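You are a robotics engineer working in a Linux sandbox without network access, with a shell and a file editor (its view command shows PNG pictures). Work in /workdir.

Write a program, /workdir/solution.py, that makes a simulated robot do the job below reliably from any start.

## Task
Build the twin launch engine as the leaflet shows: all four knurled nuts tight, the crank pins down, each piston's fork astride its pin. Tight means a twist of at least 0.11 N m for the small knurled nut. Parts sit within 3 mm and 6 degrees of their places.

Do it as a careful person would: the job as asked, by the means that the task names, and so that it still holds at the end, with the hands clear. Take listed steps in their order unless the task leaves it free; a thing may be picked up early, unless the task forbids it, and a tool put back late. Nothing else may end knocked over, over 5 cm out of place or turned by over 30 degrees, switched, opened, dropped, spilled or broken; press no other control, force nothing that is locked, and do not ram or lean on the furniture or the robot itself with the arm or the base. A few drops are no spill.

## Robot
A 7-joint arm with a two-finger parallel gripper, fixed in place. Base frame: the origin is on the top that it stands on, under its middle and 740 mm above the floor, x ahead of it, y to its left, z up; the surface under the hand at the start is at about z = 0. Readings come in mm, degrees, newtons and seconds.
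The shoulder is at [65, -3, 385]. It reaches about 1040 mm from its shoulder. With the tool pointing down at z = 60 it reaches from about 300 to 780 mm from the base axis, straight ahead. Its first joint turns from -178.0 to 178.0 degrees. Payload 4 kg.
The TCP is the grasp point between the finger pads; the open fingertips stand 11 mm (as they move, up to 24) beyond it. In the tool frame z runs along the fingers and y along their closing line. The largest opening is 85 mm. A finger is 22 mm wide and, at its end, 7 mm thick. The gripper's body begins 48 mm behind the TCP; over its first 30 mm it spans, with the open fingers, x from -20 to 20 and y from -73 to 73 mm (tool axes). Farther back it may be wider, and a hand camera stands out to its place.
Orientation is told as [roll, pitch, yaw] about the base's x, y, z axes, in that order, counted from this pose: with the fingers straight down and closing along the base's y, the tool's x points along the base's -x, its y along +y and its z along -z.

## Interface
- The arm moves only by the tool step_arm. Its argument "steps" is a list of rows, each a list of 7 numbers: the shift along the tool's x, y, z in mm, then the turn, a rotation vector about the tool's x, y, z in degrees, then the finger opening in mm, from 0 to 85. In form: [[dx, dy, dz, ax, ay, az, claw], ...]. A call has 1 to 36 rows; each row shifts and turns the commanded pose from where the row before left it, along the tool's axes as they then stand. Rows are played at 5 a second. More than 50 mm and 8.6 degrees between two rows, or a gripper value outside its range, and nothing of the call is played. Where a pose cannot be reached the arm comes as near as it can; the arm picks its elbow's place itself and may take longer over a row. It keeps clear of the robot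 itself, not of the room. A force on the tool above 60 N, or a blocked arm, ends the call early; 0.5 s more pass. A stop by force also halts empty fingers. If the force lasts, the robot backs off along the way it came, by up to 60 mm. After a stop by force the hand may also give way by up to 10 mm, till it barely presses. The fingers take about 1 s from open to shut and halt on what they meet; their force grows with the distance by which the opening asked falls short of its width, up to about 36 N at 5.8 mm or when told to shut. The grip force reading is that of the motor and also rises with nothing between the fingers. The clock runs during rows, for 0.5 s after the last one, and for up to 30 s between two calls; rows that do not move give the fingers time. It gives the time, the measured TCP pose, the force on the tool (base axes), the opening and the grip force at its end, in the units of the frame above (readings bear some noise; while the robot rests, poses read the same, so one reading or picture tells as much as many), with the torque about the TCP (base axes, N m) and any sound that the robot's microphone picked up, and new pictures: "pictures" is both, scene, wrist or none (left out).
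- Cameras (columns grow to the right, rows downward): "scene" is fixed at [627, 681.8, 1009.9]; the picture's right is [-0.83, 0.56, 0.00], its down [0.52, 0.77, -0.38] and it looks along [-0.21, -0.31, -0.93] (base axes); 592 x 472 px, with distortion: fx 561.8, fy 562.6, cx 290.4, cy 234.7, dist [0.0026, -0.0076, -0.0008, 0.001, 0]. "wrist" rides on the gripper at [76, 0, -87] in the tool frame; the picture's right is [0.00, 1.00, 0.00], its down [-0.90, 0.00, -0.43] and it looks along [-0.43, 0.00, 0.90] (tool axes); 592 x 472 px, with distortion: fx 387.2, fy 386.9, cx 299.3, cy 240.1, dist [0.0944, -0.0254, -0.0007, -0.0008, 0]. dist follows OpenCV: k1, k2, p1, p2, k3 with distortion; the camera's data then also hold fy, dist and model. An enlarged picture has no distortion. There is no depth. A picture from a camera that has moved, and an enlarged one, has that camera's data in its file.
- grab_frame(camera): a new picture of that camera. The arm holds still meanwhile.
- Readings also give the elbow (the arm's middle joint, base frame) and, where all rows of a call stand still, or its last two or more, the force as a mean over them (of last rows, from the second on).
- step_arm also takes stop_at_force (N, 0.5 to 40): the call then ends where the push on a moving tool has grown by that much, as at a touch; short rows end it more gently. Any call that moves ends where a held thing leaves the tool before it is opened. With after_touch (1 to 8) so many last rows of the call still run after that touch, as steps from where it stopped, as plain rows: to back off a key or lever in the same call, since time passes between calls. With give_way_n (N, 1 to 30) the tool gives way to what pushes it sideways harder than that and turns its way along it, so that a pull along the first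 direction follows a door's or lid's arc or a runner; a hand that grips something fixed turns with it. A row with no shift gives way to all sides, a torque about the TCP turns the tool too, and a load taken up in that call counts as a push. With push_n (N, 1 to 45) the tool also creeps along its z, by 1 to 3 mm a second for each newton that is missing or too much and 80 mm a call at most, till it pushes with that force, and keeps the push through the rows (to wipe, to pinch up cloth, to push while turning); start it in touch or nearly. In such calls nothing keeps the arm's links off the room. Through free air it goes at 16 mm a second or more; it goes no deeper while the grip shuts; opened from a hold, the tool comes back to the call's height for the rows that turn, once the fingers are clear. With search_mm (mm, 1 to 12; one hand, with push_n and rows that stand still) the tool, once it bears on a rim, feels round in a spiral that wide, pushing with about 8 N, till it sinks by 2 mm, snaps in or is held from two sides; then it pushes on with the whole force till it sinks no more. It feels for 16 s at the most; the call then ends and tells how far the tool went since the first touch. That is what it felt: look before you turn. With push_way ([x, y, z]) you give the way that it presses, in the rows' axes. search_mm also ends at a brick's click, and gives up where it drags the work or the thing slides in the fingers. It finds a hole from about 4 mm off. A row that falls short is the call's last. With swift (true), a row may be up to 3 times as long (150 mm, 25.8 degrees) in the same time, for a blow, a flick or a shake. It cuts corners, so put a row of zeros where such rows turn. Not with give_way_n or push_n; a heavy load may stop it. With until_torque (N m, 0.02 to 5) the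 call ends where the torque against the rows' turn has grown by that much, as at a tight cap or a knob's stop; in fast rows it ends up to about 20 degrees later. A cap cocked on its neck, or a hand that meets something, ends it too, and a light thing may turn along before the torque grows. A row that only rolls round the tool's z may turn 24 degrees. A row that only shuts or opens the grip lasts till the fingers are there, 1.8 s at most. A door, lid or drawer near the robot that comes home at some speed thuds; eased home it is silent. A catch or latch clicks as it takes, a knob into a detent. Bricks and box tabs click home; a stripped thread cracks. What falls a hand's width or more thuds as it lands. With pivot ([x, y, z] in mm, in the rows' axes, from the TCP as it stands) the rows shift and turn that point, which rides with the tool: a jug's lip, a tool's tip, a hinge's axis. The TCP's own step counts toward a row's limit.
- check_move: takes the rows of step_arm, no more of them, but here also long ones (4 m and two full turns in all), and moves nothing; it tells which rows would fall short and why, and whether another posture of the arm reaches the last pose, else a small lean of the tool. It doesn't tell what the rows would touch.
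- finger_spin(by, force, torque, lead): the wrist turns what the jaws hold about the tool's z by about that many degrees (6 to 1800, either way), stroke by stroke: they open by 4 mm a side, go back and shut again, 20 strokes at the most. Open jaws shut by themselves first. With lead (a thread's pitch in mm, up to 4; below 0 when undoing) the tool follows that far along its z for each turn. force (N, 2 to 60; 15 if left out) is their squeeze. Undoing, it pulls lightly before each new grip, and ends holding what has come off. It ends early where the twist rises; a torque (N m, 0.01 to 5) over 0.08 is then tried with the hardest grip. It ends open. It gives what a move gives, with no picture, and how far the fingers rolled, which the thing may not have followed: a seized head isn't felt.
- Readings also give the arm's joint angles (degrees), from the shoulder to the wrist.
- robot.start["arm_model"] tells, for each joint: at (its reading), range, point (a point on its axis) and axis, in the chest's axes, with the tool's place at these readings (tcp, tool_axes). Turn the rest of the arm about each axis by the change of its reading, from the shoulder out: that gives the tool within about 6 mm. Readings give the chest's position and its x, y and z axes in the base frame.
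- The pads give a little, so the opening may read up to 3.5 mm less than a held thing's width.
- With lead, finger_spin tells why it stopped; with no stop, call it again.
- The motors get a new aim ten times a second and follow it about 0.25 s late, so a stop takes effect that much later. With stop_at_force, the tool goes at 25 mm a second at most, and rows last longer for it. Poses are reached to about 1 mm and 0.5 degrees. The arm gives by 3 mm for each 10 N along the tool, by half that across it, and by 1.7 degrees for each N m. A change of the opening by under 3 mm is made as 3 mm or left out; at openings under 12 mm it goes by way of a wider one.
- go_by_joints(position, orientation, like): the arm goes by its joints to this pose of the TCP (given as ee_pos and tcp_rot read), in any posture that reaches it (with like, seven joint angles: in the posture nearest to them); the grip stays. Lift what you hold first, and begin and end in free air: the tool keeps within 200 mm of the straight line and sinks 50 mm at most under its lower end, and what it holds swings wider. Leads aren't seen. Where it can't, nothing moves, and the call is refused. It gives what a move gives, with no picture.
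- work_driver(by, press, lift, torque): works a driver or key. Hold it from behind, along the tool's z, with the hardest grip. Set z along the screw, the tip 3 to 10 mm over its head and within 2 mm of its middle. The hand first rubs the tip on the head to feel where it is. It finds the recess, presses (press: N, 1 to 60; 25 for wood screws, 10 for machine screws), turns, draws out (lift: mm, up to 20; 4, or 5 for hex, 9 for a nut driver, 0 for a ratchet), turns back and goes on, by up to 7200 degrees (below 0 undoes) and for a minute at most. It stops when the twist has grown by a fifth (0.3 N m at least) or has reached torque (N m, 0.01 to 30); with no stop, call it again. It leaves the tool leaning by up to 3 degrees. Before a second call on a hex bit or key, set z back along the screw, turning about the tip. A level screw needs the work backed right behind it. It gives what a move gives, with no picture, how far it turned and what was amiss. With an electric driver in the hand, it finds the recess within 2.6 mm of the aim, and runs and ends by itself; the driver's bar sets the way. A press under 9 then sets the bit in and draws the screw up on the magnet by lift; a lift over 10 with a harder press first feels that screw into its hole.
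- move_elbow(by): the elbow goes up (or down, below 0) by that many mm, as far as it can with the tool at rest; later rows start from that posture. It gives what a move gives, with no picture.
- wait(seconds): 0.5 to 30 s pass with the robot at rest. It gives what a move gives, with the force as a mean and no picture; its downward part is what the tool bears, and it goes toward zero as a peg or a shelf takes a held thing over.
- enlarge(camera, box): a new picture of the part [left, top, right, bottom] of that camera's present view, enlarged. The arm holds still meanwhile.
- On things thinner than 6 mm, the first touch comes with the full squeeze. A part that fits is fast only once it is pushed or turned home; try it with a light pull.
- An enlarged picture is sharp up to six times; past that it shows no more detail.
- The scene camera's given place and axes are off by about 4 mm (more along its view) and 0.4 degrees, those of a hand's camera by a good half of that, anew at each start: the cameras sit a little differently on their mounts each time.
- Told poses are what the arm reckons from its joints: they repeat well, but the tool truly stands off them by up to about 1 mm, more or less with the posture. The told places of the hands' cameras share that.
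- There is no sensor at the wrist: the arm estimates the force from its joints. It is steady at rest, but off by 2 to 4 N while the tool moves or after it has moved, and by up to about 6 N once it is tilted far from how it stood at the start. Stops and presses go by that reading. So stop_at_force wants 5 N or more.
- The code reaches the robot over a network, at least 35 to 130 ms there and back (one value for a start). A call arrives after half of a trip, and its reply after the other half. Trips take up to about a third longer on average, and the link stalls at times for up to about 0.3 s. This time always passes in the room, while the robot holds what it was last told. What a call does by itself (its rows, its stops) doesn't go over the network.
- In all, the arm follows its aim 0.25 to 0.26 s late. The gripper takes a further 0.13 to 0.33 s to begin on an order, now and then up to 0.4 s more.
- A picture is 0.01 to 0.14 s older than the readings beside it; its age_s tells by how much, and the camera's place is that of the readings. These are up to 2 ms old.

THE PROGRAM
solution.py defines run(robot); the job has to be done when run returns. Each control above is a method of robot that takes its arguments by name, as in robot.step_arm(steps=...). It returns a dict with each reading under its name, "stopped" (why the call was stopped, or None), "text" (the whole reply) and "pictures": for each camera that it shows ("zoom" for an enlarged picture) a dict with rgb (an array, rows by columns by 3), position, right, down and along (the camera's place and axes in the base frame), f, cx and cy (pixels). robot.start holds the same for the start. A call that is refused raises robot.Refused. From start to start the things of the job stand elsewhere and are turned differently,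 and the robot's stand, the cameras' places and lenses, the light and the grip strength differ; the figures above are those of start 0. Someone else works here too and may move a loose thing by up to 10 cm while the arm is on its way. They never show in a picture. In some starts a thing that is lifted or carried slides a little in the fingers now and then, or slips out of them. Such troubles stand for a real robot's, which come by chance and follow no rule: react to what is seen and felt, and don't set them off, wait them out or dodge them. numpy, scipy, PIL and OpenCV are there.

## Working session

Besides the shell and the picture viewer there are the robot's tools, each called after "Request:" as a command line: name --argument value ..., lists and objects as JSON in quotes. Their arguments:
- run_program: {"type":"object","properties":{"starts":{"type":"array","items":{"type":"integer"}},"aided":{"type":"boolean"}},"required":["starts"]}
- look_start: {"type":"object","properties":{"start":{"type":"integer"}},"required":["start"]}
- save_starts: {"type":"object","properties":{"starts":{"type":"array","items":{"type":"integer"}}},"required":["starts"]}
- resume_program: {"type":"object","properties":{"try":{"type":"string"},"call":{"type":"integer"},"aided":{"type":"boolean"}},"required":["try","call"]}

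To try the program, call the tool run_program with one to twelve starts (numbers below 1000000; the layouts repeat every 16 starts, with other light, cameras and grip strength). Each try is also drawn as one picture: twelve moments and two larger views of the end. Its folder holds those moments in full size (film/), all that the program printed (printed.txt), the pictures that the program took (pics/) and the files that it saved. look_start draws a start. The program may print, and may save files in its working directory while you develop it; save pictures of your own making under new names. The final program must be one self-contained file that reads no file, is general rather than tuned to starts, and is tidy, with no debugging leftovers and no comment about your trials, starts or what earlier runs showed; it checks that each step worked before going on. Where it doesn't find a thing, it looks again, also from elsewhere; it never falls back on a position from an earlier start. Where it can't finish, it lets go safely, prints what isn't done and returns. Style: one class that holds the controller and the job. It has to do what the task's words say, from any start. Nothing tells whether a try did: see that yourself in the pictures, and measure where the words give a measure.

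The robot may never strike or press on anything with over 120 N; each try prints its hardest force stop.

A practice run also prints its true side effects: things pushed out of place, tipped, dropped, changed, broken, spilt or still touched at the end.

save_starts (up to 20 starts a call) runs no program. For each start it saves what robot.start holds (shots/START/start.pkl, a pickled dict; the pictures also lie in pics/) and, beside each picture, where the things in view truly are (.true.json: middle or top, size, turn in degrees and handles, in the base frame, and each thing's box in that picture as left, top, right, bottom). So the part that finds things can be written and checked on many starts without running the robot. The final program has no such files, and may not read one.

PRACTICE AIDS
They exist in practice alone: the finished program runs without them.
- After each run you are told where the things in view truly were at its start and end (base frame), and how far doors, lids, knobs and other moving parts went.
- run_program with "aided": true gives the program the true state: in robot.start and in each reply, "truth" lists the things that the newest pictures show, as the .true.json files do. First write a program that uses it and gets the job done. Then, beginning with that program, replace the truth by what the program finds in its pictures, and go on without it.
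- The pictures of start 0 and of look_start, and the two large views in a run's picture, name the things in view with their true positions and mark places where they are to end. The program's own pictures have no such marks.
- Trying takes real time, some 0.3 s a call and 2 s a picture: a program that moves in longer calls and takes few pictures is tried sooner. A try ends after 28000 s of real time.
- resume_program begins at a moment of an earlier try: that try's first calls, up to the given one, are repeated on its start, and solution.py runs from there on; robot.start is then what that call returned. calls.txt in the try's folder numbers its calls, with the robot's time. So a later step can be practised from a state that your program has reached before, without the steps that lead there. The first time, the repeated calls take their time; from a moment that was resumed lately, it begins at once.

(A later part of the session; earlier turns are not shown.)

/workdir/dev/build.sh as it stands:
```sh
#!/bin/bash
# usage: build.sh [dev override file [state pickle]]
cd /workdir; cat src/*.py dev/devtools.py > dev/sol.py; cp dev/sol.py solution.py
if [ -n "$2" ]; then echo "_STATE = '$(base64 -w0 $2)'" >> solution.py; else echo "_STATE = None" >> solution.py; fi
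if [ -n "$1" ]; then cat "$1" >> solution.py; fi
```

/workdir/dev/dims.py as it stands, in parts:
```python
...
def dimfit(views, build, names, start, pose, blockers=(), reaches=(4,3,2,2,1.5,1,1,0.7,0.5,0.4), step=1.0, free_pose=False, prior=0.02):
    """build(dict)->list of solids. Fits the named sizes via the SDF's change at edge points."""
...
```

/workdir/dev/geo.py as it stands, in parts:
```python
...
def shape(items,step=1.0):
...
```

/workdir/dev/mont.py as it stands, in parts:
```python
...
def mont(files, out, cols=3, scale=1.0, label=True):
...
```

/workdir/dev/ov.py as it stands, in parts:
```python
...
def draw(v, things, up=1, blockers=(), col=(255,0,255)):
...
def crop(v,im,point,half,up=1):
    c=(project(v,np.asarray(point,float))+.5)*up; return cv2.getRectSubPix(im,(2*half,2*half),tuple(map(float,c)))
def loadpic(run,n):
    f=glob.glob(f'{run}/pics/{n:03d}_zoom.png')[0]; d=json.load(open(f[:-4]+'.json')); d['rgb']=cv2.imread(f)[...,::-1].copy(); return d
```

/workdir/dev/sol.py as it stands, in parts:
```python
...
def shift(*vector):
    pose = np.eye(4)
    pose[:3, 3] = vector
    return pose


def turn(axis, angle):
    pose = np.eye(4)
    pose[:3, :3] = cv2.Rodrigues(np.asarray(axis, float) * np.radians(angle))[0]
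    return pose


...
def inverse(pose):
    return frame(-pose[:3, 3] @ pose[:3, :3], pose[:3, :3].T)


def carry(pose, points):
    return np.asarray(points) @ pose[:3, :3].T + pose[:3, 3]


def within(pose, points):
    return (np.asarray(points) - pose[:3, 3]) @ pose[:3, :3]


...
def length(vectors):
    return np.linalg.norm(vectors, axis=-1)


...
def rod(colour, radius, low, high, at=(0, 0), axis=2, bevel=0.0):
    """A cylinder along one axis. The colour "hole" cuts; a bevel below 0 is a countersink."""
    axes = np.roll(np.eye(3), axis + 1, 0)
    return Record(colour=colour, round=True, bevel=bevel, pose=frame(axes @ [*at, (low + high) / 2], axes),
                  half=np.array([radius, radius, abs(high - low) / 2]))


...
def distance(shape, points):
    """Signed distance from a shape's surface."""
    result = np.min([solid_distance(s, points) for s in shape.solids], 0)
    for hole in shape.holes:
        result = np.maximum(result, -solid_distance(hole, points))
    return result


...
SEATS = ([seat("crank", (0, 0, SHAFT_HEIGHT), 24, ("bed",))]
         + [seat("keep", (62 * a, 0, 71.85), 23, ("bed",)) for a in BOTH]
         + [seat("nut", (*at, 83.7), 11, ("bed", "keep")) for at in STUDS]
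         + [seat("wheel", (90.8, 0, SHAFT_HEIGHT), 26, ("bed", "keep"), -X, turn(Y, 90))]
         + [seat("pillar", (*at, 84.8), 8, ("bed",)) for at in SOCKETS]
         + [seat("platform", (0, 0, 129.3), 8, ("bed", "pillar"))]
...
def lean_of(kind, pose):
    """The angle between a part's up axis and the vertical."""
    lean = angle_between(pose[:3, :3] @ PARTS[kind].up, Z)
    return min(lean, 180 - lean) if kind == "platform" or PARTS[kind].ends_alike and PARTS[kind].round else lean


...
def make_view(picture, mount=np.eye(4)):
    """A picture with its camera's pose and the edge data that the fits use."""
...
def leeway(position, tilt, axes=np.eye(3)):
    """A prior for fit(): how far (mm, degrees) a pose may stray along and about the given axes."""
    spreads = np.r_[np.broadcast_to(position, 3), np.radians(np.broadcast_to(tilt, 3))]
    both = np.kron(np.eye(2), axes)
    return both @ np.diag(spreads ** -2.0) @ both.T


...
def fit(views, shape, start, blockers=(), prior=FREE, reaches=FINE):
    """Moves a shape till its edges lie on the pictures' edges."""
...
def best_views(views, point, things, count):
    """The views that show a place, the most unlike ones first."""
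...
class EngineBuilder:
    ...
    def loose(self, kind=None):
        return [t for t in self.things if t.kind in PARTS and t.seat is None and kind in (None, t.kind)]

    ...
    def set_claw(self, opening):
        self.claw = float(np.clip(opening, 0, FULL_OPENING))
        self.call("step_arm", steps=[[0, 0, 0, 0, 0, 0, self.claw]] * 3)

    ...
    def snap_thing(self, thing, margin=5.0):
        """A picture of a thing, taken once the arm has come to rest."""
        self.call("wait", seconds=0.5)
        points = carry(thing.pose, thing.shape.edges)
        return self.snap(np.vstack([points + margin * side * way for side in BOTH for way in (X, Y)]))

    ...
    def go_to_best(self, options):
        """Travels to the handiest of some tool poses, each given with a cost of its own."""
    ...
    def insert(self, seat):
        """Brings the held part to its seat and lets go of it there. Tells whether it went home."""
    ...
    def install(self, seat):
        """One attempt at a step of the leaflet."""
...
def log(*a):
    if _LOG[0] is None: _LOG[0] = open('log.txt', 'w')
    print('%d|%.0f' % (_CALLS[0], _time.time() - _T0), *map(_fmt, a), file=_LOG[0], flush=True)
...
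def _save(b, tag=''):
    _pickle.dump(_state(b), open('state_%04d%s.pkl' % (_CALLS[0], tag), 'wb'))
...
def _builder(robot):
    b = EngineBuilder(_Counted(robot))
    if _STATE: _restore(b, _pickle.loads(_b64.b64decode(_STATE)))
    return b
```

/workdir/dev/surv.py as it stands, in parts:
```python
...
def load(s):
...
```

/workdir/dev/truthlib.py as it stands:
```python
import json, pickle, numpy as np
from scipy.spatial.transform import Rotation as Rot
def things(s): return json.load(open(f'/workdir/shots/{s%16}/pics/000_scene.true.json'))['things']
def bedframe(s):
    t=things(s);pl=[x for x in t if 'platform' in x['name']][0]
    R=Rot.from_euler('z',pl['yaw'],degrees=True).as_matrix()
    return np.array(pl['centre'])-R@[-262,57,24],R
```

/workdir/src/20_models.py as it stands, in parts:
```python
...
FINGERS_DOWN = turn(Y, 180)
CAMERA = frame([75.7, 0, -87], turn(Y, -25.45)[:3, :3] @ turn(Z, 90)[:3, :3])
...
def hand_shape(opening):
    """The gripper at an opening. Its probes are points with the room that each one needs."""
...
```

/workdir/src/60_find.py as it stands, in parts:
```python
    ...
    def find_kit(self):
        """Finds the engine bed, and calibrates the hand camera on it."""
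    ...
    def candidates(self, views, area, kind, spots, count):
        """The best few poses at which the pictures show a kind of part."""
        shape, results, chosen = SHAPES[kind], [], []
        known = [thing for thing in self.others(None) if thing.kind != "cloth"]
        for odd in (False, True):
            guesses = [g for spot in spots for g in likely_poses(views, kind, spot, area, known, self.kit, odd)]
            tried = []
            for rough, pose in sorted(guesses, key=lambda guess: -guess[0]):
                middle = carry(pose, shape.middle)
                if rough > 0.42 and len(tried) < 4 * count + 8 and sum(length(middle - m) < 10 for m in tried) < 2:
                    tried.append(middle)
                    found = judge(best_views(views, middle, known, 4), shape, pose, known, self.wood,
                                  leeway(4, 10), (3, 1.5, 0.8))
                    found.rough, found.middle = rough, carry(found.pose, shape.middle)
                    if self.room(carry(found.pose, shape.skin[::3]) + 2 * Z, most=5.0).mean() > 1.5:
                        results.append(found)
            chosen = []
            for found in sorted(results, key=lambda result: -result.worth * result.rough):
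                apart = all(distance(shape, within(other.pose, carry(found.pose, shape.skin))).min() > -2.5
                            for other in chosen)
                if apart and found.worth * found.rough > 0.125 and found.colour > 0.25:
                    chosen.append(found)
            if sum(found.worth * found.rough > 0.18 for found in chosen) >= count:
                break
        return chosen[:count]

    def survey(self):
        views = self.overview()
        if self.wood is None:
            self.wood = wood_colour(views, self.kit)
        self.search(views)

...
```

View /workdir/runs/010_start1/film.png

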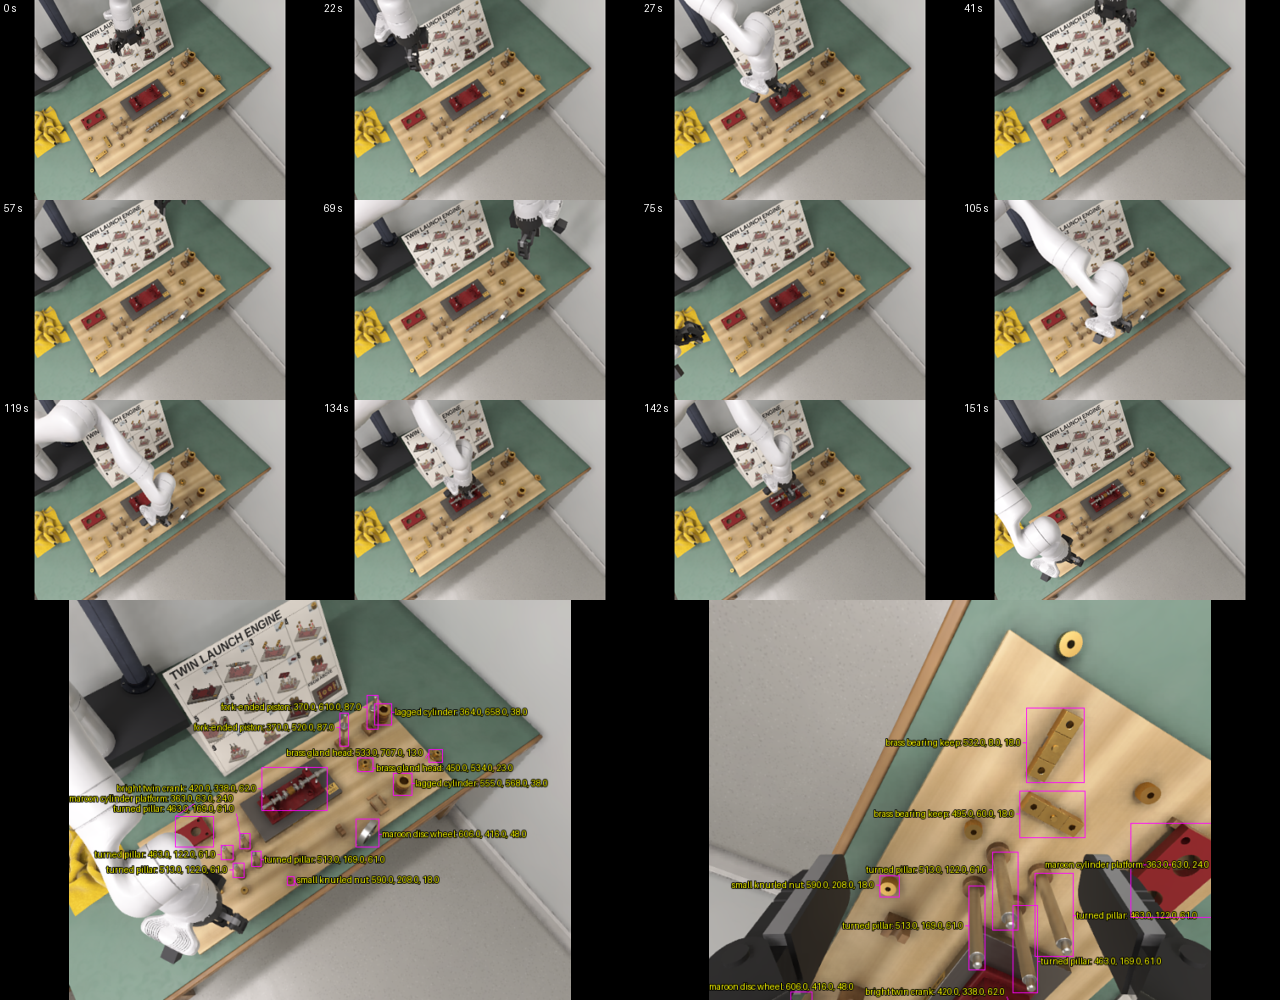

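```bash
cd /workdir; python - <<'E'
import re
p='src/60_find.py'; s=open(p).read()
s=s.replace("""                apart = all(distance(shape, within(other.pose, carry(found.pose, shape.skin))).min() > -2.5
                            for other in chosen)
""","""                apart = all((distance(shape, within(other.pose, carry(found.pose, shape.skin))) < 1).mean() < 0.1
                            for other in chosen)
""")
open(p,'w').write(s)
E
cat > dev/r1.py <<'E'


def run(robot):
    b = _builder(robot)
    b.find_kit(); b.survey(); _save(b)
    for seat in SEATS[:3]:
        log('== seat', seat.kind)
        if not b.install(seat): break
        _save(b)
    def fin(seat, goal, short):
        _save(b, 'nut'); log('at nut', b.reply['text']); return False
    b.finish = fin
    b.install(SEATS[3])
E
dev/build.sh dev/r1.py
```

```text
(no output)
```

Request:
run_program --starts '[1]'

```text
start 1: the program ran to its end; ended at 253 s after 177 calls; force stops 0; side effects: lt nut0 is still touched; picture: runs/011_start1/film.png
truly, at the start (base frame, mm): bright twin crank middle [560.0, 326.0, 30.0], turned 90.0 degrees; brass bearing keep middle [532.0, 8.0, 18.0], turned -175.0 degrees; brass bearing keep middle [495.0, 60.0, 18.0], turned 90.0 degrees; maroon disc wheel middle [606.0, 416.0, 48.0], turned -162.0 degrees; turned pillar middle [513.0, 122.0, 61.0], turned 90.0 degrees; turned pillar middle [463.0, 122.0, 61.0], turned 90.0 degrees; turned pillar middle [513.0, 169.0, 61.0], turned 90.0 degrees; turned pillar middle [463.0, 169.0, 61.0], turned 90.0 degrees; maroon cylinder platform middle [363.0, 63.0, 24.0], turned 90.0 degrees; lagged cylinder middle [555.0, 568.0, 38.0], turned 90.0 degrees; fork-ended piston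 middle [370.0, 520.0, 87.0], turned 90.0 degrees; brass gland head middle [450.0, 534.0, 23.0], turned 71.0 degrees; lagged cylinder middle [364.0, 658.0, 38.0], turned -149.0 degrees; fork-ended piston middle [370.0, 610.0, 87.0], turned 90.0 degrees; brass gland head middle [533.0, 707.0, 13.0], turned 56.0 degrees; small knurled nut middle [590.0, 208.0, 18.0], turned 87.0 degrees
truly, at the end (base frame, mm): bright twin crank middle [420.0, 338.0, 62.0], turned 90.0 degrees; brass bearing keep middle [420.0, 387.0, 72.0], turned -90.0 degrees; brass bearing keep middle [420.0, 263.0, 72.0], turned 90.0 degrees; maroon disc wheel middle [606.0, 416.0, 48.0], turned -162.0 degrees; turned pillar middle [513.0, 122.0, 61.0], turned 90.0 degrees; turned pillar middle [463.0, 122.0, 61.0], turned 90.0 degrees; turned pillar middle [513.0, 169.0, 61.0], turned 90.0 degrees; turned pillar middle [463.0, 169.0, 61.0], turned 90.0 degrees; maroon cylinder platform middle [363.0, 63.0, 24.0], turned 90.0 degrees; lagged cylinder middle [555.0, 568.0, 38.0], turned 90.0 degrees; fork-ended piston middle [370.0, 520.0, 87.0], turned 90.0 degrees; brass gland head middle [450.0, 534.0, 23.0], turned 71.0 degrees; lagged cylinder middle [364.0, 658.0, 38.0], turned -149.0 degrees; fork-ended piston middle [370.0, 610.0, 87.0], turned 90.0 degrees; brass gland head middle [533.0, 707.0, 13.0], turned 56.0 degrees; small knurled nut middle [590.0, 208.0, 48.0], turned 87.0 degrees
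```

```bash
cd /workdir; cat runs/011_start1/log.txt | cut -c1-200; ls runs/011_start1; tail -8 runs/011_start1/calls.txt; ls runs/011_start1/pics | tail -4
```

```text
20|17 kit 0.46 [420.6 325.5 -0.17] [0.24 0.63 -2.08] [0.03 -0.14 -0.11]
51|37 found crank [0.59 -140.2 30.1] 89.90 0.61 0.41 0.83
51|39 found wheel [91.7 -186.8 47.8] 89.98 0.70 0.44 0.47
51|42 found cylinder [242.7 -135.4 36.4] 0.58 0.79 0.41 0.77
51|42 found cylinder [332.6 55.7 37.9] 0.07 0.77 0.39 0.78
51|45 found keep [-317.0 -112.0 19.26] 0.12 0.74 0.49 0.76
51|45 found keep [-265.0 -74.9 20.6] 0.58 0.82 0.40 0.83
51|46 found head [208.9 -30.2 21.9] 0.73 0.84 0.46 0.91
51|46 found head [382.2 -113.5 13.01] 15.45 0.82 0.40 0.87
51|47 found nut [-117.1 -170.3 17.59] 1.14 0.84 0.58 0.70
51|47 found nut [-323.0 -16.70 18.28] 0.47 0.85 0.54 0.72
51|47 found nut [-384.0 -144.8 6.21] 4.33 0.82 0.60 0.47
51|47 found nut [-216.0 -129.0 18.33] 0.88 0.75 0.50 0.77
51|47 == seat crank
59|55   measure (0.46 0.46 0.45 0.24)
59|55 inspect crank 2 [-12.30 -139.9 33.9] 89.93 0.46 0.85 (0.59 0.09)
59|55 plan (1.14 True 19.80 31.80 0.87)
64|57   pre 0.47 0.90 [-0.05 -0.09 0.85]
66|59   closed 19.40 19.80 23.40
69|61   hand 19.40 0.53 1.00 [0.41 0.28 -1.85] [0.31 -0.16 -0.07]
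74|64   hand 19.40 0.58 0.85 [0.03 0.00 -0.01] [0.24 0.04 -0.03]
75|64   guide 0.53 817.07 [-0.29 0.39 0.18]
78|66   hand 19.40 0.58 0.84 [0.01 0.00 -0.01] [0.11 0.03 -0.00]
79|66   guide 0.51 828.43 [-0.24 0.30 0.21]
81|67   entered [0.07 0.46 -19.80] (1.20 0.80 -2.10) None
83|70    ! step_arm stopped in row 7: the force on the tool changed by as much as was asked; the commanded pose now lies on the row's line, as far along as the tool got ()
83|70   home crank 0.81 [0.27 0.03 -0.81] (-1.00 0.50 -0.30) stopped in row 7: the force on the tool changed by as much as was asked; the commanded pose now lies on the row's line, as far along as the
87|72   sits 0.54 0.68 [0.08 0.37 0.92] (0.96 2.90)
87|72 == seat keep
95|77   measure (0.60 0.60 0.60 0.60 0.60 0.54)
95|77 inspect keep 2 [-265.6 -74.5 19.52] 0.25 0.60 0.94 (0.87 0.64)
95|78 plan (2.25 True 57.70 69.70 0.25)
100|81   pre 0.65 0.62 [0.36 -0.01 -0.32]
102|83   closed 58.00 57.70 22.30
105|85   hand 58.00 0.68 0.64 [-0.33 0.17 0.31] [0.09 2.62 -0.28]
110|89   hand 58.00 0.69 0.49 [0.04 0.02 -0.08] [-0.05 0.11 -0.05]
111|89   guide 0.55 901.11 [-0.36 -0.16 0.64]
114|91   hand 58.00 0.68 0.50 [0.07 -0.01 -0.11] [0.10 0.03 0.03]
115|91   guide 0.53 837.66 [-0.31 -0.11 0.61]
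117|93   entered [-0.47 0.41 -19.31] (-0.30 -0.50 -0.40) None
119|97    ! step_arm stopped in row 7: the force on the tool changed by as much as was asked; the commanded pose now lies on the row's line, as far along as the tool got ()
119|97   home keep 1.01 [-0.03 0.07 -1.01] (-1.00 -0.20 2.10) stopped in row 7: the force on the tool changed by as much as was asked; the commanded pose now lies on the row's line, as far along as th
123|99   sits 0.65 0.31 [0.38 -0.36 1.36] (1.45 0.62)
123|99 == seat keep
131|104   measure (0.64 0.64 0.64 0.64 0.64 0.55)
131|104 inspect keep 2 [-317.3 -111.9 19.06] 0.70 0.64 0.96 (1.41 0.62)
131|104 plan (1.76 True 57.70 69.70 0.70)
136|106   pre 0.64 0.97 [0.10 -0.53 1.06]
138|108   closed 58.00 57.70 22.90
141|110   hand 58.00 0.66 0.96 [-0.33 0.30 -0.71] [-0.27 -1.02 -0.28]
146|114   hand 58.00 0.67 0.67 [-0.08 -0.12 0.23] [0.13 2.67 0.06]
147|114   guide 0.50 1204.78 [-0.16 -0.36 0.74]
150|116   hand 58.00 0.67 0.65 [-0.01 -0.01 -0.00] [0.17 -0.08 0.05]
151|117   guide 0.52 1012.44 [-0.27 -0.20 0.61]
153|118   entered [-0.68 0.26 -19.34] (-0.10 0.40 0.30) None
155|122    ! step_arm stopped in row 7: the force on the tool changed by as much as was asked; the commanded pose now lies on the row's line, as far along as the tool got ()
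155|122   home keep 0.86 [-0.19 -0.33 -0.85] (-0.30 -0.20 1.30) stopped in row 7: the force on the tool changed by as much as was asked; the commanded pose now lies on the row's line, as far along as 
159|124   sits 0.68 0.66 [0.01 -0.37 1.40] (1.44 0.60)
167|129   measure (0.47 0.47 0.48 0.48 0.47)
167|129 inspect nut 2 [-117.3 -170.0 19.24] 1.81 0.48 0.77 (1.71 2.77)
167|129 plan (0.91 True 16.60 28.60 1.81)
172|131   pre 0.50 0.94 [0.34 -0.28 0.61]
174|132   closed 16.90 16.60 22.70
177|133   hand 16.90 0.58 0.98 [-2.73 0.35 2.57] [0.12 -2.13 0.01]
calls.txt
film
film.png
log.txt
pics
printed.txt
solution.py
state_0051.pkl
state_0087.pkl
state_0123.pkl
state_0159.pkl
170 245.8 s step_arm
171 246.8 s wait
172 246.9 s enlarge
173 248.3 s step_arm
174 249.9 s step_arm
175 252.1 s step_arm
176 253.1 s wait
177 253.2 s enlarge
198_zoom.json
198_zoom.png
204_zoom.json
204_zoom.png
```

```bash
cd /workdir; cat dev/ov.py dev/dims.py dev/mont.py; ls runs/011_start1/pics/*.png | tail -8; cat runs/011_start1/pics/204_zoom.json
```

```text
import sys, json, glob, pickle; sys.path.insert(0,'/workdir/dev')
from mont import mont
from sol import *
np.set_printoptions(precision=2, suppress=True, linewidth=200)
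def thing(kind,pose): return Record(kind=kind,shape=SHAPES[kind],pose=pose)
def draw(v, things, up=1, blockers=(), col=(255,0,255)):
    im=cv2.resize(v.rgb,None,fx=up,fy=up,interpolation=cv2.INTER_CUBIC)
    for t in things:
        p,w,s=outline(t.shape,within(t.pose,v.pose[:3,3])); p=carry(t.pose,p[0][s[0]])
        p=p[within(v.pose,p)[:,2]>5]
        if len(blockers): p=p[~blocked(v,p,[b for b in blockers if b is not t])]
        q=project(v,p); q=q[inside(v,q,0)]
        q=np.round((q+.5)*up-.5).astype(int); im[q[:,1],q[:,0]]=col
    return im
def crop(v,im,point,half,up=1):
    c=(project(v,np.asarray(point,float))+.5)*up; return cv2.getRectSubPix(im,(2*half,2*half),tuple(map(float,c)))
def loadpic(run,n):
    f=glob.glob(f'{run}/pics/{n:03d}_zoom.png')[0]; d=json.load(open(f[:-4]+'.json')); d['rgb']=cv2.imread(f)[...,::-1].copy(); return d
from ov import *
def dimfit(views, build, names, start, pose, blockers=(), reaches=(4,3,2,2,1.5,1,1,0.7,0.5,0.4), step=1.0, free_pose=False, prior=0.02):
    """build(dict)->list of solids. Fits the named sizes via the SDF's change at edge points."""
    val=dict(start); poses = pose if isinstance(pose,list) else [pose]
    if not isinstance(pose,list): views=[views]
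    for reach in reaches:
        items=build(val); shape=make_shape(items,step)
        n=len(names); N=n+6*len(poses); H=np.eye(N)*prior; g=np.zeros(N); sc=ex=0
        if not free_pose: H[n:,n:]+=np.eye(N-n)*1e12
        alts=[]
        for nm in names:
            v2=dict(val); v2[nm]+=0.01; alts.append(build(v2))
        for k,(P,vs) in enumerate(zip(poses,views)):
          for v in vs:
            pw,w,sp=seen_edges(v,shape,P,blockers)
            if not len(pw): continue
            p=within(P,pw); m=find_edges(v,pw,w,sp,reach); mm=m.strength/(1+m.offset**2/(2*m.blur**2+(reach*.6)**2)[:,None])**2; ii=np.arange(len(p)),mm.argmax(1); m.offset=m.offset[ii]; m.match=mm[ii]; m.variance=m.blur**2; sp=1
            d=np.array([np.abs(solid_distance(s,p)) for s in items])
            # owner: solid on whose edge the point lies (prefer holes)
            e=[]
            for s in items:
                l=np.abs(within(s.pose,p))
                gap=np.c_[np.abs(np.hypot(l[:,0],l[:,1])-s.half[0]),np.abs(l[:,2]-s.half[2])] if s.round else np.sort(np.abs(l-s.half),1)[:,:2]
                e.append(np.minimum(gap.sum(1),3))
            own=np.argmin(d*5+np.array(e)*0.1,0)
            J=np.zeros((len(p),N))
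            for i,alt in enumerate(alts):
                for j,(s,t) in enumerate(zip(items,alt)):
                    sel=own==j
                    if sel.any():
                        q=carry(t.pose,within(s.pose,p[sel])/s.half*t.half)
                        J[sel,i]=(((q-p[sel])/0.01)@P[:3,:3].T*m.across[sel]).sum(1)
            J[:,n+6*k:n+6*k+6]=np.c_[m.across,np.cross(pw-P[:3,3],m.across)]
            wt=sp*m.extent*m.match/m.variance
            H+=J.T@(J*wt[:,None]); g+=J.T@(wt*m.offset); sc+=sp*m.extent@m.match; ex+=sp*m.extent.sum()
        st=np.linalg.solve(H+np.eye(N)*0.5,g)
        for i,nm in enumerate(names): val[nm]+=st[i]
        poses=[nudged(P,st[n+6*k:n+6*k+6]) for k,P in enumerate(poses)]
    sd=np.sqrt(np.diag(np.linalg.inv(H)))
    print(' '.join(f'{nm}={val[nm]:.2f}({sd[i]:.2f})' for i,nm in enumerate(names)),'score %.2f'%(sc/ex))
    return val, make_shape(build(val),step), poses
import sys, numpy as np
from PIL import Image, ImageDraw
def mont(files, out, cols=3, scale=1.0, label=True):
    ims=[]
    for f in files:
        im=Image.open(f).convert('RGB') if isinstance(f,str) else Image.fromarray(f)
        if scale!=1: im=im.resize((int(im.width*scale),int(im.height*scale)),Image.LANCZOS)
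        if label and isinstance(f,str): ImageDraw.Draw(im).text((3,3),f.split('/')[-1],fill=(0,255,255))
        ims.append(im)
    w=max(i.width for i in ims);h=max(i.height for i in ims)
    rows=(len(ims)+cols-1)//cols
    M=Image.new('RGB',(w*min(cols,len(ims)),h*rows))
    for k,i in enumerate(ims): M.paste(i,((k%cols)*w,(k//cols)*h))
    M.save(out)
if __name__=='__main__':
    mont(sys.argv[4:],sys.argv[1],int(sys.argv[2]),float(sys.argv[3]))
runs/011_start1/pics/174_zoom.png
runs/011_start1/pics/175_zoom.png
runs/011_start1/pics/184_zoom.png
runs/011_start1/pics/188_zoom.png
runs/011_start1/pics/190_zoom.png
runs/011_start1/pics/193_zoom.png
runs/011_start1/pics/198_zoom.png
runs/011_start1/pics/204_zoom.png
{"position": [659.2, 248.4, 155.9], "right": [0.5048, -0.8632, -0.0006], "down": [-0.7679, -0.4493, 0.4566], "along": [-0.3943, -0.23, -0.8897], "f": 1883.6, "cx": 297.3, "cy": -49.6, "age_s": 0.037}
```

View /workdir/runs/011_start1/pics/204_zoom.png

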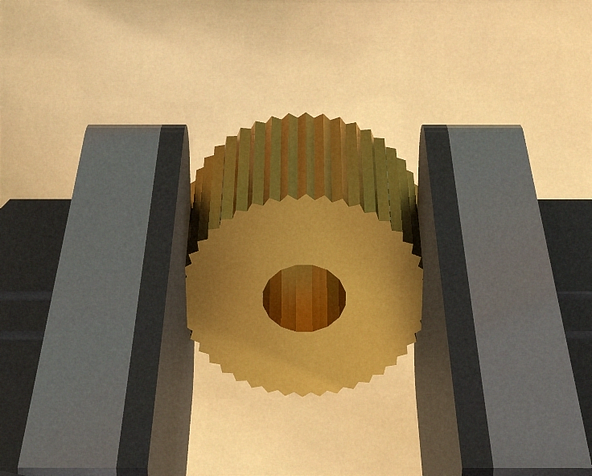

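```bash
cd /workdir; export OMP_NUM_THREADS=1 OPENBLAS_NUM_THREADS=1; cat > /tmp/a.py <<'E'
import sys; sys.path.insert(0,'/workdir/dev')
from dims import *
run='runs/011_start1'
st=pickle.load(open(run+'/state_0159.pkl','rb')); kit=st['kit']; M=st['mount']
V={n:make_view(loadpic(run,n),M) for n in (190,193,198,204)}
for v in V.values(): v.tool=v.told@inverse(CAMERA)
V[198].blockers=[Record(shape=hand_shape(29),pose=V[198].tool)]
V[204].blockers=[Record(shape=hand_shape(17),pose=V[204].tool)]
P=kit@shift(-117.3,-170,19)
b=lambda d:[rod('brass',d['r'],-d['h'],d['h']),rod('hole',d['q'],-d['h'],d['h'])]
val,sh,poses=dimfit([V[190],V[193],V[198]],b,['r','h','q'],dict(r=8.1,h=6,q=2.8),P,free_pose=True,reaches=(2,1.5,1,1,.7,.5,.4,.4),step=.4)
print(within(kit,poses[0][:3,3]), lean_of('nut',poses[0]))
Q=shift(0,0,30)@poses[0]
print(within(V[204].tool,Q[:3,3]))
f=fit([V[204]],sh,Q,prior=leeway(3,.5),reaches=(2,1,.5,.4)); print(f.score,within(V[204].tool,f.pose[:3,3]))
ims=[draw(V[n],[Record(shape=sh,pose=poses[0])]) for n in (190,193,198)]+[draw(V[204],[Record(shape=sh,pose=f.pose),V[204].blockers[0]])]
mont(ims,'/tmp/m.png',2)
E
python /tmp/a.py
```

```text
r=8.46(0.03) h=5.07(0.09) q=2.81(0.05) score 0.55
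[-117.49 -170.18   20.17] 1.2705920592951647
[-0.25  0.31 21.41]
0.6155148677114092 [-0.75  0.45 22.31]
```

View /tmp/m.png

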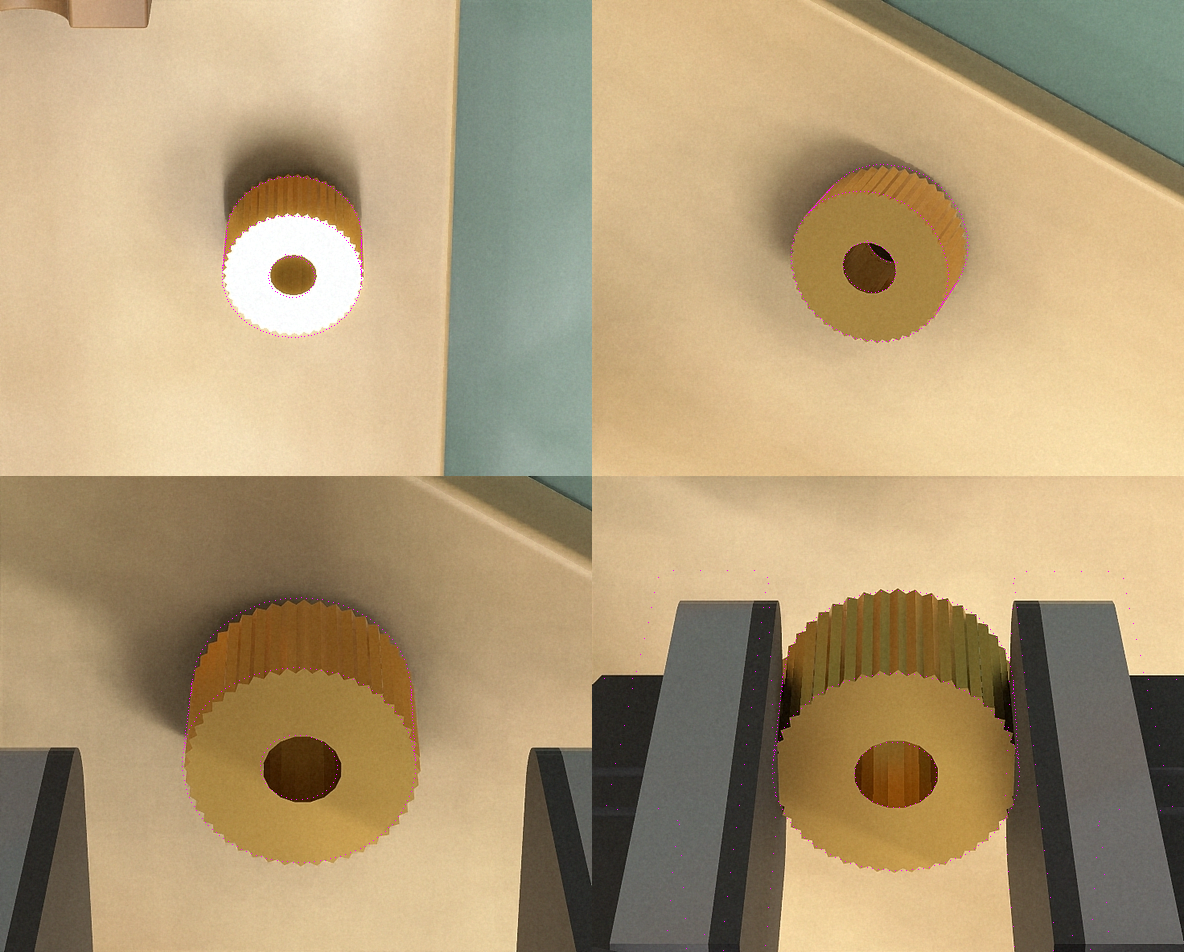

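```bash
cd /workdir; export OMP_NUM_THREADS=1 OPENBLAS_NUM_THREADS=1; cat dev/surv.py dev/t_det.py; ls /tmp/det*.pkl; python - <<'E'
import json,glob
for s in range(16):
    for f in glob.glob(f'shots/{s}/**/*.true.json',recursive=True):
        d=json.load(open(f))
        L=d if isinstance(d,list) else d.get('things',d)
        for t in L:
            if 'nut' in str(t): print(s,f.split('/')[-1][:9],t)
E
```

```text
from dims import *
from truthlib import *
import time
def load(s):
    f=sorted(glob.glob(f'/workdir/runs/*_start{s}/survey.pkl'))[-1]; d=pickle.load(open(f,'rb'))
    vs=[]
    for e in d['log']:
        e[0]['rgb']=cv2.imdecode(e[0]['rgb'],1); scene=len(vs) in (0,d["n"][0]-1,len(d["log"])-1)
        v=make_view(e[0],np.eye(4) if scene else d['mount']); v.scene=scene; v.joints=e[3]
        if not scene: v.blockers=[Record(kind='hand',shape=hand_shape(85),pose=v.told@inverse(CAMERA))]
        vs.append(v)
    n0,n1=d['n']
    return Record(near=[v for v in vs[:n0] if not v.scene],far=vs[n0:n1],scene=[v for v in vs if v.scene],kit=d['kit'],mount=d['mount'],things=[thing(k,p) for k,p in d['things']])
from surv import *
NAMES=dict(crank='crank',keep='keep',wheel='wheel',cylinder='lagged',head='head',nut='nut')
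def truth(s,kind,K):
    p,R=bedframe(s); return [within(frame(p,R),np.array(t['centre'],float)) for t in things(s) if NAMES[kind] in t['name']]
if __name__=='__main__':
  for s in map(int,sys.argv[1:]):
    d=load(s); T=list(d.things); T0=t0=time.time(); wood=wood_colour(d.far,d.kit)
    for t in T:
        if t.kind in PARTS:
            f=judge(best_views(d.far,carry(t.pose,t.shape.middle),[],4),t.shape,t.pose,[o for o in T if o is not t],wood,leeway((2,2,.5),2),(3,1.5,.8)); t.pose=f.pose
    A=chart(d.far,T,d.kit,wood); print(s,'spots',len(spots_in(A.busy)),'cloth',A.cloth.sum()*4)
    for kind in ('crank','wheel','cylinder','keep','head','nut'):
        t0=time.time(); sh=SHAPES[kind]; res=[]; spots=spots_in(A.busy)
        for odd in (False,True):
            good=[]
            for f in res:
                if f.rough>0.57 and f.worth>0.25 and f.colour>0.45 and all(length(f.mid-g.mid)>sh.radius for g in good): good.append(f)
            if len(good)>=PARTS[kind].count: break
            R=sorted([r for sp in spots for r in likely_poses(d.far,kind,sp,A,T,d.kit,odd)],key=lambda r:-r[0])
            tried=[]
            for rough,p in R:
                m=carry(p,sh.middle)
                if sum(length(m-q)<10 for q in tried)>=2: continue
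                tried.append(m)
                f=judge(best_views(d.far,m,T,4),sh,p,T,wood,leeway(4,10),(3,1.5,.8)); f.rough=rough; f.mid=carry(f.pose,sh.middle); f.odd=odd; res.append(f)
                if len(tried)>=4*PARTS[kind].count+6: break
        res.sort(key=lambda f:-f.worth); out=[]
        for f in res:
            if all(length(f.mid-g.mid)>sh.radius*.6 for g in out): out.append(f)
        tr=truth(s,kind,d.kit); print(' ',kind,'%.0fs'%(time.time()-t0),end=': ')
        for k,f in enumerate(out[:PARTS[kind].count+1]):
            m=within(d.kit,f.mid); e=min(length(m-q) for q in tr)
            ax=f.pose[2,PARTS[kind].axis]
            print('|' if k==PARTS[kind].count else '','%d/%d/%d'%(f.rough*100,f.score*100,f.colour*100),('e%.0f'%e if e<15 else m.round().astype(int).tolist()),'p%.0f%s'%(np.degrees(np.arcsin(ax)),'o'*f.odd),end=' ')
        print()
        for f in out[:PARTS[kind].count]:
            T.append(thing(kind,f.pose)); pts=within(d.kit,carry(f.pose,sh.points)); m=np.zeros_like(A.unseen); m[cell_of(pts)]=True
            m=ndimage.binary_dilation(m,iterations=3); A.busy[m]=0; A.unseen|=m
    pickle.dump([(t.kind,t.pose) for t in T],open(f'/tmp/det{s}.pkl','wb'))
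/tmp/det0.pkl
/tmp/det1.pkl
/tmp/det11.pkl
/tmp/det12.pkl
/tmp/det14.pkl
/tmp/det15.pkl
/tmp/det2.pkl
/tmp/det3.pkl
/tmp/det4.pkl
/tmp/det5.pkl
/tmp/det6.pkl
/tmp/det7.pkl
/tmp/det8.pkl
/tmp/det9.pkl
0 000_wrist {'name': 'small knurled nut', 'centre': [789.0, 394.0, 18.0], 'size': [17.0, 17.0, 12.0], 'yaw': 6.0, 'tilt': 0, 'foot_top_z': [12.0, 24.0]}
0 000_scene {'name': 'small knurled nut', 'centre': [789.0, 394.0, 18.0], 'size': [17.0, 17.0, 12.0], 'yaw': 6.0, 'tilt': 0, 'foot_top_z': [12.0, 24.0], 'box': [115, 366, 126, 377]}
1 000_wrist {'name': 'small knurled nut', 'centre': [590.0, 208.0, 18.0], 'size': [17.0, 17.0, 12.0], 'yaw': 87.0, 'tilt': 0, 'foot_top_z': [12.0, 24.0], 'box': [174, 397, 190, 415]}
1 000_scene {'name': 'small knurled nut', 'centre': [590.0, 208.0, 18.0], 'size': [17.0, 17.0, 12.0], 'yaw': 87.0, 'tilt': 0, 'foot_top_z': [12.0, 24.0], 'box': [257, 326, 265, 336]}
2 000_wrist {'name': 'small knurled nut', 'centre': [332.0, -25.0, 18.0], 'size': [17.0, 17.0, 12.0], 'yaw': -53.0, 'tilt': 0, 'foot_top_z': [12.0, 24.0]}
2 000_scene {'name': 'small knurled nut', 'centre': [332.0, -25.0, 18.0], 'size': [17.0, 17.0, 12.0], 'yaw': -53.0, 'tilt': 0, 'foot_top_z': [12.0, 24.0], 'box': [106, 201, 115, 209]}
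3 000_wrist {'name': 'small knurled nut', 'centre': [695.0, -269.0, 18.0], 'size': [17.0, 17.0, 12.0], 'yaw': -179.0, 'tilt': 0, 'foot_top_z': [12.0, 24.0], 'box': [273, 351, 287, 368]}
3 000_scene {'name': 'small knurled nut', 'centre': [695.0, -269.0, 18.0], 'size': [17.0, 17.0, 12.0], 'yaw': -179.0, 'tilt': 0, 'foot_top_z': [12.0, 24.0], 'box': [129, 197, 138, 205]}
4 000_wrist {'name': 'small knurled nut', 'centre': [760.0, -211.0, 18.0], 'size': [17.0, 17.0, 12.0], 'yaw': 7.0, 'tilt': 0, 'foot_top_z': [12.0, 24.0]}
4 000_scene {'name': 'small knurled nut', 'centre': [760.0, -211.0, 18.0], 'size': [17.0, 17.0, 12.0], 'yaw': 7.0, 'tilt': 0, 'foot_top_z': [12.0, 24.0], 'box': [125, 201, 136, 210]}
5 000_wrist {'name': 'small knurled nut', 'centre': [688.0, 622.0, 6.0], 'size': [17.0, 17.0, 12.0], 'yaw': 103.0, 'tilt': 0, 'foot_top_z': [0.0, 12.0], 'box': [389, 456, 402, 471]}
5 000_scene {'name': 'small knurled nut', 'centre': [688.0, 622.0, 6.0], 'size': [17.0, 17.0, 12.0], 'yaw': 103.0, 'tilt': 0, 'foot_top_z': [0.0, 12.0], 'box': [162, 372, 171, 380]}
6 000_wrist {'name': 'small knurled nut', 'centre': [716.0, -247.0, 18.0], 'size': [17.0, 17.0, 12.0], 'yaw': -64.0, 'tilt': 0, 'foot_top_z': [12.0, 24.0], 'box': [142, 259, 159, 276]}
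6 000_scene {'name': 'small knurled nut', 'centre': [716.0, -247.0, 18.0], 'size': [17.0, 17.0, 12.0], 'yaw': -64.0, 'tilt': 0, 'foot_top_z': [12.0, 24.0], 'box': [153, 171, 161, 180]}
7 000_wrist {'name': 'small knurled nut', 'centre': [739.0, -66.0, 18.0], 'size': [17.0, 17.0, 12.0], 'yaw': 159.0, 'tilt': 0, 'foot_top_z': [12.0, 24.0], 'box': [323, 297, 337, 313]}
7 000_scene {'name': 'small knurled nut', 'centre': [739.0, -66.0, 18.0], 'size': [17.0, 17.0, 12.0], 'yaw': 159.0, 'tilt': 0, 'foot_top_z': [12.0, 24.0], 'box': [351, 337, 363, 349]}
8 000_wrist {'name': 'small knurled nut', 'centre': [729.0, -87.0, 18.0], 'size': [17.0, 17.0, 12.0], 'yaw': -28.0, 'tilt': 0, 'foot_top_z': [12.0, 24.0], 'box': [440, 410, 455, 425]}
8 000_scene {'name': 'small knurled nut', 'centre': [729.0, -87.0, 18.0], 'size': [17.0, 17.0, 12.0], 'yaw': -28.0, 'tilt': 0, 'foot_top_z': [12.0, 24.0], 'box': [217, 334, 226, 342]}
9 000_wrist {'name': 'small knurled nut', 'centre': [260.0, -433.0, 18.0], 'size': [17.0, 17.0, 12.0], 'yaw': 31.0, 'tilt': 0, 'foot_top_z': [12.0, 24.0]}
9 000_scene {'name': 'small knurled nut', 'centre': [260.0, -433.0, 18.0], 'size': [17.0, 17.0, 12.0], 'yaw': 31.0, 'tilt': 0, 'foot_top_z': [12.0, 24.0], 'box': [64, 269, 74, 279]}
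10 000_wrist {'name': 'small knurled nut', 'centre': [646.0, -178.0, 18.0], 'size': [17.0, 17.0, 12.0], 'yaw': -146.0, 'tilt': 0, 'foot_top_z': [12.0, 24.0], 'box': [446, 377, 454, 390]}
10 000_scene {'name': 'small knurled nut', 'centre': [646.0, -178.0, 18.0], 'size': [17.0, 17.0, 12.0], 'yaw': -146.0, 'tilt': 0, 'foot_top_z': [12.0, 24.0], 'box': [164, 270, 171, 279]}
11 000_wrist {'name': 'small knurled nut', 'centre': [740.0, 441.0, 18.0], 'size': [17.0, 17.0, 12.0], 'yaw': 165.0, 'tilt': 0, 'foot_top_z': [12.0, 24.0]}
11 000_scene {'name': 'small knurled nut', 'centre': [740.0, 441.0, 18.0], 'size': [17.0, 17.0, 12.0], 'yaw': 165.0, 'tilt': 0, 'foot_top_z': [12.0, 24.0], 'box': [201, 367, 210, 376]}
12 000_wrist {'name': 'small knurled nut', 'centre': [745.0, -258.0, 6.0], 'size': [17.0, 17.0, 12.0], 'yaw': 169.0, 'tilt': 0, 'foot_top_z': [0.0, 12.0], 'box': [53, 329, 75, 348]}
12 000_scene {'name': 'small knurled nut', 'centre': [745.0, -258.0, 6.0], 'size': [17.0, 17.0, 12.0], 'yaw': 169.0, 'tilt': 0, 'foot_top_z': [0.0, 12.0], 'box': [107, 343, 117, 351]}
13 000_wrist {'name': 'small knurled nut', 'centre': [616.0, 472.0, 18.0], 'size': [17.0, 17.0, 12.0], 'yaw': 8.0, 'tilt': 0, 'foot_top_z': [12.0, 24.0], 'box': [300, 424, 309, 440]}
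13 000_scene {'name': 'small knurled nut', 'centre': [616.0, 472.0, 18.0], 'size': [17.0, 17.0, 12.0], 'yaw': 8.0, 'tilt': 0, 'foot_top_z': [12.0, 24.0], 'box': [143, 245, 152, 254]}
14 000_wrist {'name': 'small knurled nut', 'centre': [669.0, -39.0, 18.0], 'size': [17.0, 17.0, 12.0], 'yaw': 112.0, 'tilt': 0, 'foot_top_z': [12.0, 24.0], 'box': [33, 286, 53, 301]}
14 000_scene {'name': 'small knurled nut', 'centre': [669.0, -39.0, 18.0], 'size': [17.0, 17.0, 12.0], 'yaw': 112.0, 'tilt': 0, 'foot_top_z': [12.0, 24.0], 'box': [226, 269, 235, 278]}
15 000_wrist {'name': 'small knurled nut', 'centre': [692.0, -234.0, 18.0], 'size': [17.0, 17.0, 12.0], 'yaw': -2.0, 'tilt': 0, 'foot_top_z': [12.0, 24.0], 'box': [217, 298, 232, 315]}
15 000_scene {'name': 'small knurled nut', 'centre': [692.0, -234.0, 18.0], 'size': [17.0, 17.0, 12.0], 'yaw': -2.0, 'tilt': 0, 'foot_top_z': [12.0, 24.0], 'box': [94, 216, 105, 226]}
```

```bash
cd /workdir; export OMP_NUM_THREADS=1 OPENBLAS_NUM_THREADS=1; cat > /tmp/a.py <<'E'
import sys; sys.path.insert(0,'/workdir/dev')
from surv import *
ims=[]
for s in (0,2,4,5,7,11,12,3,6,8,9,14,15):
    T=pickle.load(open(f'/tmp/det{s}.pkl','rb')); d=None
    for k,p in T:
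        if k=='nut' and lean_of('nut',p)>20:
            d=d or load(s); print(s,within(d.kit,p[:3,3]),lean_of('nut',p))
            for v in best_views(d.far,p[:3,3],[],3):
                c=crop(v,v.rgb,p[:3,3],40); ims.append(cv2.resize(c,None,fx=3,fy=3,interpolation=cv2.INTER_CUBIC))
mont(ims,'/tmp/m.png',6)
E
python /tmp/a.py
```

```text
0 [ 96.66 -36.36  15.16] 70.94882466421276
2 [364.67 -16.51   5.46] 86.75464980143028
7 [107.45 -37.37  18.76] 80.8411658973448
12 [ 561.67 -225.42    6.45] 87.94076511132427
12 [-197.99   -2.19   26.94] 22.142956796267224
```

View /tmp/m.png

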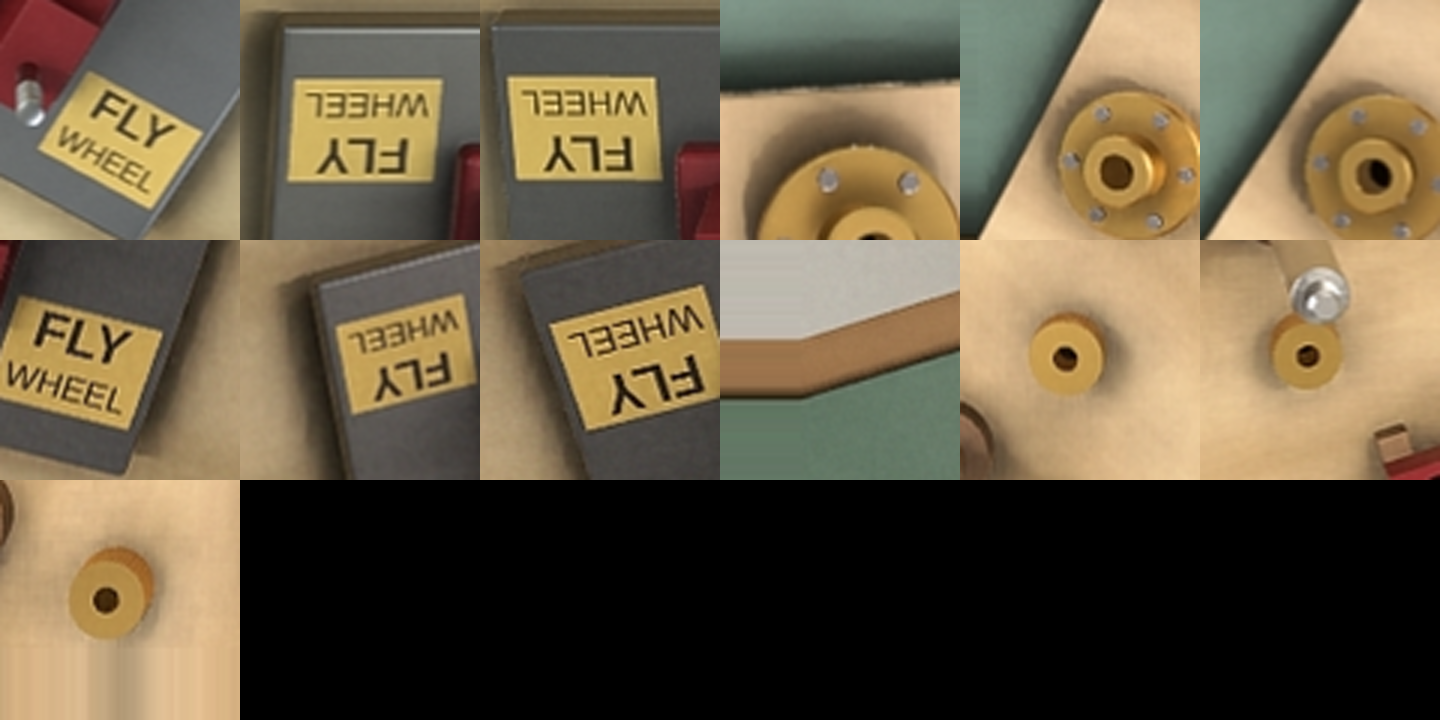

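```bash
cd /workdir; cat > dev/r2.py <<'E'


def run(robot):
    b = _builder(robot)
    t = min(b.loose('nut'), key=lambda t: length(t.pose[:3, 3] - b.kit[:3, 3]))
    b.set_claw(85)
    c = t.pose[:3, 3]
    n = 0
    for head in range(0, 360, 20):
        for el in (8, 14, 20):
            eye = c + 170 * carry(turn(Z, head) @ turn(Y, 90 - el), Z)
            opts = []
            for yaw in (head + 180, head):
                for pitch in range(-100, 101, 5):
                    axes = turn(Z, yaw) @ turn(Y, pitch) @ FINGERS_DOWN @ CAMERA
                    r, d, a = within(axes, c - eye)
                    if a > 0 and -0.45 * a < d < 0.15 * a: opts.append((0, shift(*eye) @ axes @ inverse(CAMERA)))
            if n < 2 and b.go_to_best(opts):
                b.snap_thing(t); log(head, el); n += 1
E
dev/build.sh dev/r2.py runs/011_start1/state_0159.pkl
```

```text
(no output)
```

Request:
resume_program --try "011_start1" --call 159

```text
start 1: the program crashed; ended at 245 s after 5 calls; force stops 0; side effects: none; picture: runs/012_start1/film.png
truly, at the start (base frame, mm): bright twin crank middle [560.0, 326.0, 30.0], turned 90.0 degrees; brass bearing keep middle [532.0, 8.0, 18.0], turned -175.0 degrees; brass bearing keep middle [495.0, 60.0, 18.0], turned 90.0 degrees; maroon disc wheel middle [606.0, 416.0, 48.0], turned -162.0 degrees; turned pillar middle [513.0, 122.0, 61.0], turned 90.0 degrees; turned pillar middle [463.0, 122.0, 61.0], turned 90.0 degrees; turned pillar middle [513.0, 169.0, 61.0], turned 90.0 degrees; turned pillar middle [463.0, 169.0, 61.0], turned 90.0 degrees; maroon cylinder platform middle [363.0, 63.0, 24.0], turned 90.0 degrees; lagged cylinder middle [555.0, 568.0, 38.0], turned 90.0 degrees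; fork-ended piston middle [370.0, 520.0, 87.0], turned 90.0 degrees; brass gland head middle [450.0, 534.0, 23.0], turned 71.0 degrees; lagged cylinder middle [364.0, 658.0, 38.0], turned -149.0 degrees; fork-ended piston middle [370.0, 610.0, 87.0], turned 90.0 degrees; brass gland head middle [533.0, 707.0, 13.0], turned 56.0 degrees; small knurled nut middle [590.0, 208.0, 18.0], turned 87.0 degrees
truly, at the end (base frame, mm): bright twin crank middle [420.0, 338.0, 62.0], turned 90.0 degrees; brass bearing keep middle [420.0, 387.0, 72.0], turned -90.0 degrees; brass bearing keep middle [420.0, 263.0, 72.0], turned 90.0 degrees; maroon disc wheel middle [606.0, 416.0, 48.0], turned -162.0 degrees; turned pillar middle [513.0, 122.0, 61.0], turned 90.0 degrees; turned pillar middle [463.0, 122.0, 61.0], turned 90.0 degrees; turned pillar middle [513.0, 169.0, 61.0], turned 90.0 degrees; turned pillar middle [463.0, 169.0, 61.0], turned 90.0 degrees; maroon cylinder platform middle [363.0, 63.0, 24.0], turned 90.0 degrees; lagged cylinder middle [555.0, 568.0, 38.0], turned 90.0 degrees; fork-ended piston middle [370.0, 520.0, 87.0], turned 90.0 degrees; brass gland head middle [450.0, 534.0, 23.0], turned 71.0 degrees; lagged cylinder middle [364.0, 658.0, 38.0], turned -149.0 degrees; fork-ended piston middle [370.0, 610.0, 87.0], turned 90.0 degrees; brass gland head middle [533.0, 707.0, 13.0], turned 56.0 degrees; small knurled nut middle [590.0, 208.0, 18.0], turned 87.0 degrees
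Traceback (most recent call last):
  File "solution.py", line 1622, in run
    b.snap_thing(t); log(head, el); n += 1
    ~~~~~~~~~~~~^^^
  File "solution.py", line 1072, in snap_thing
    return self.snap(np.vstack([points + margin * side * way for side in BOTH for way in (X, Y)]))
           ~~~~~~~~~^^^^^^^^^^^^^^^^^^^^^^^^^^^^^^^^^^^^^^^^^^^^^^^^^^^^^^^^^^^^^^^^^^^^^^^^^^^^^^
  File "solution.py", line 1051, in snap
    lens = self.robot.start["pictures"][camera]
           ~~~~~~~~~~~~~~~~~~~~~~~~~~~~^^^^^^^^
KeyError: 'wrist'
```

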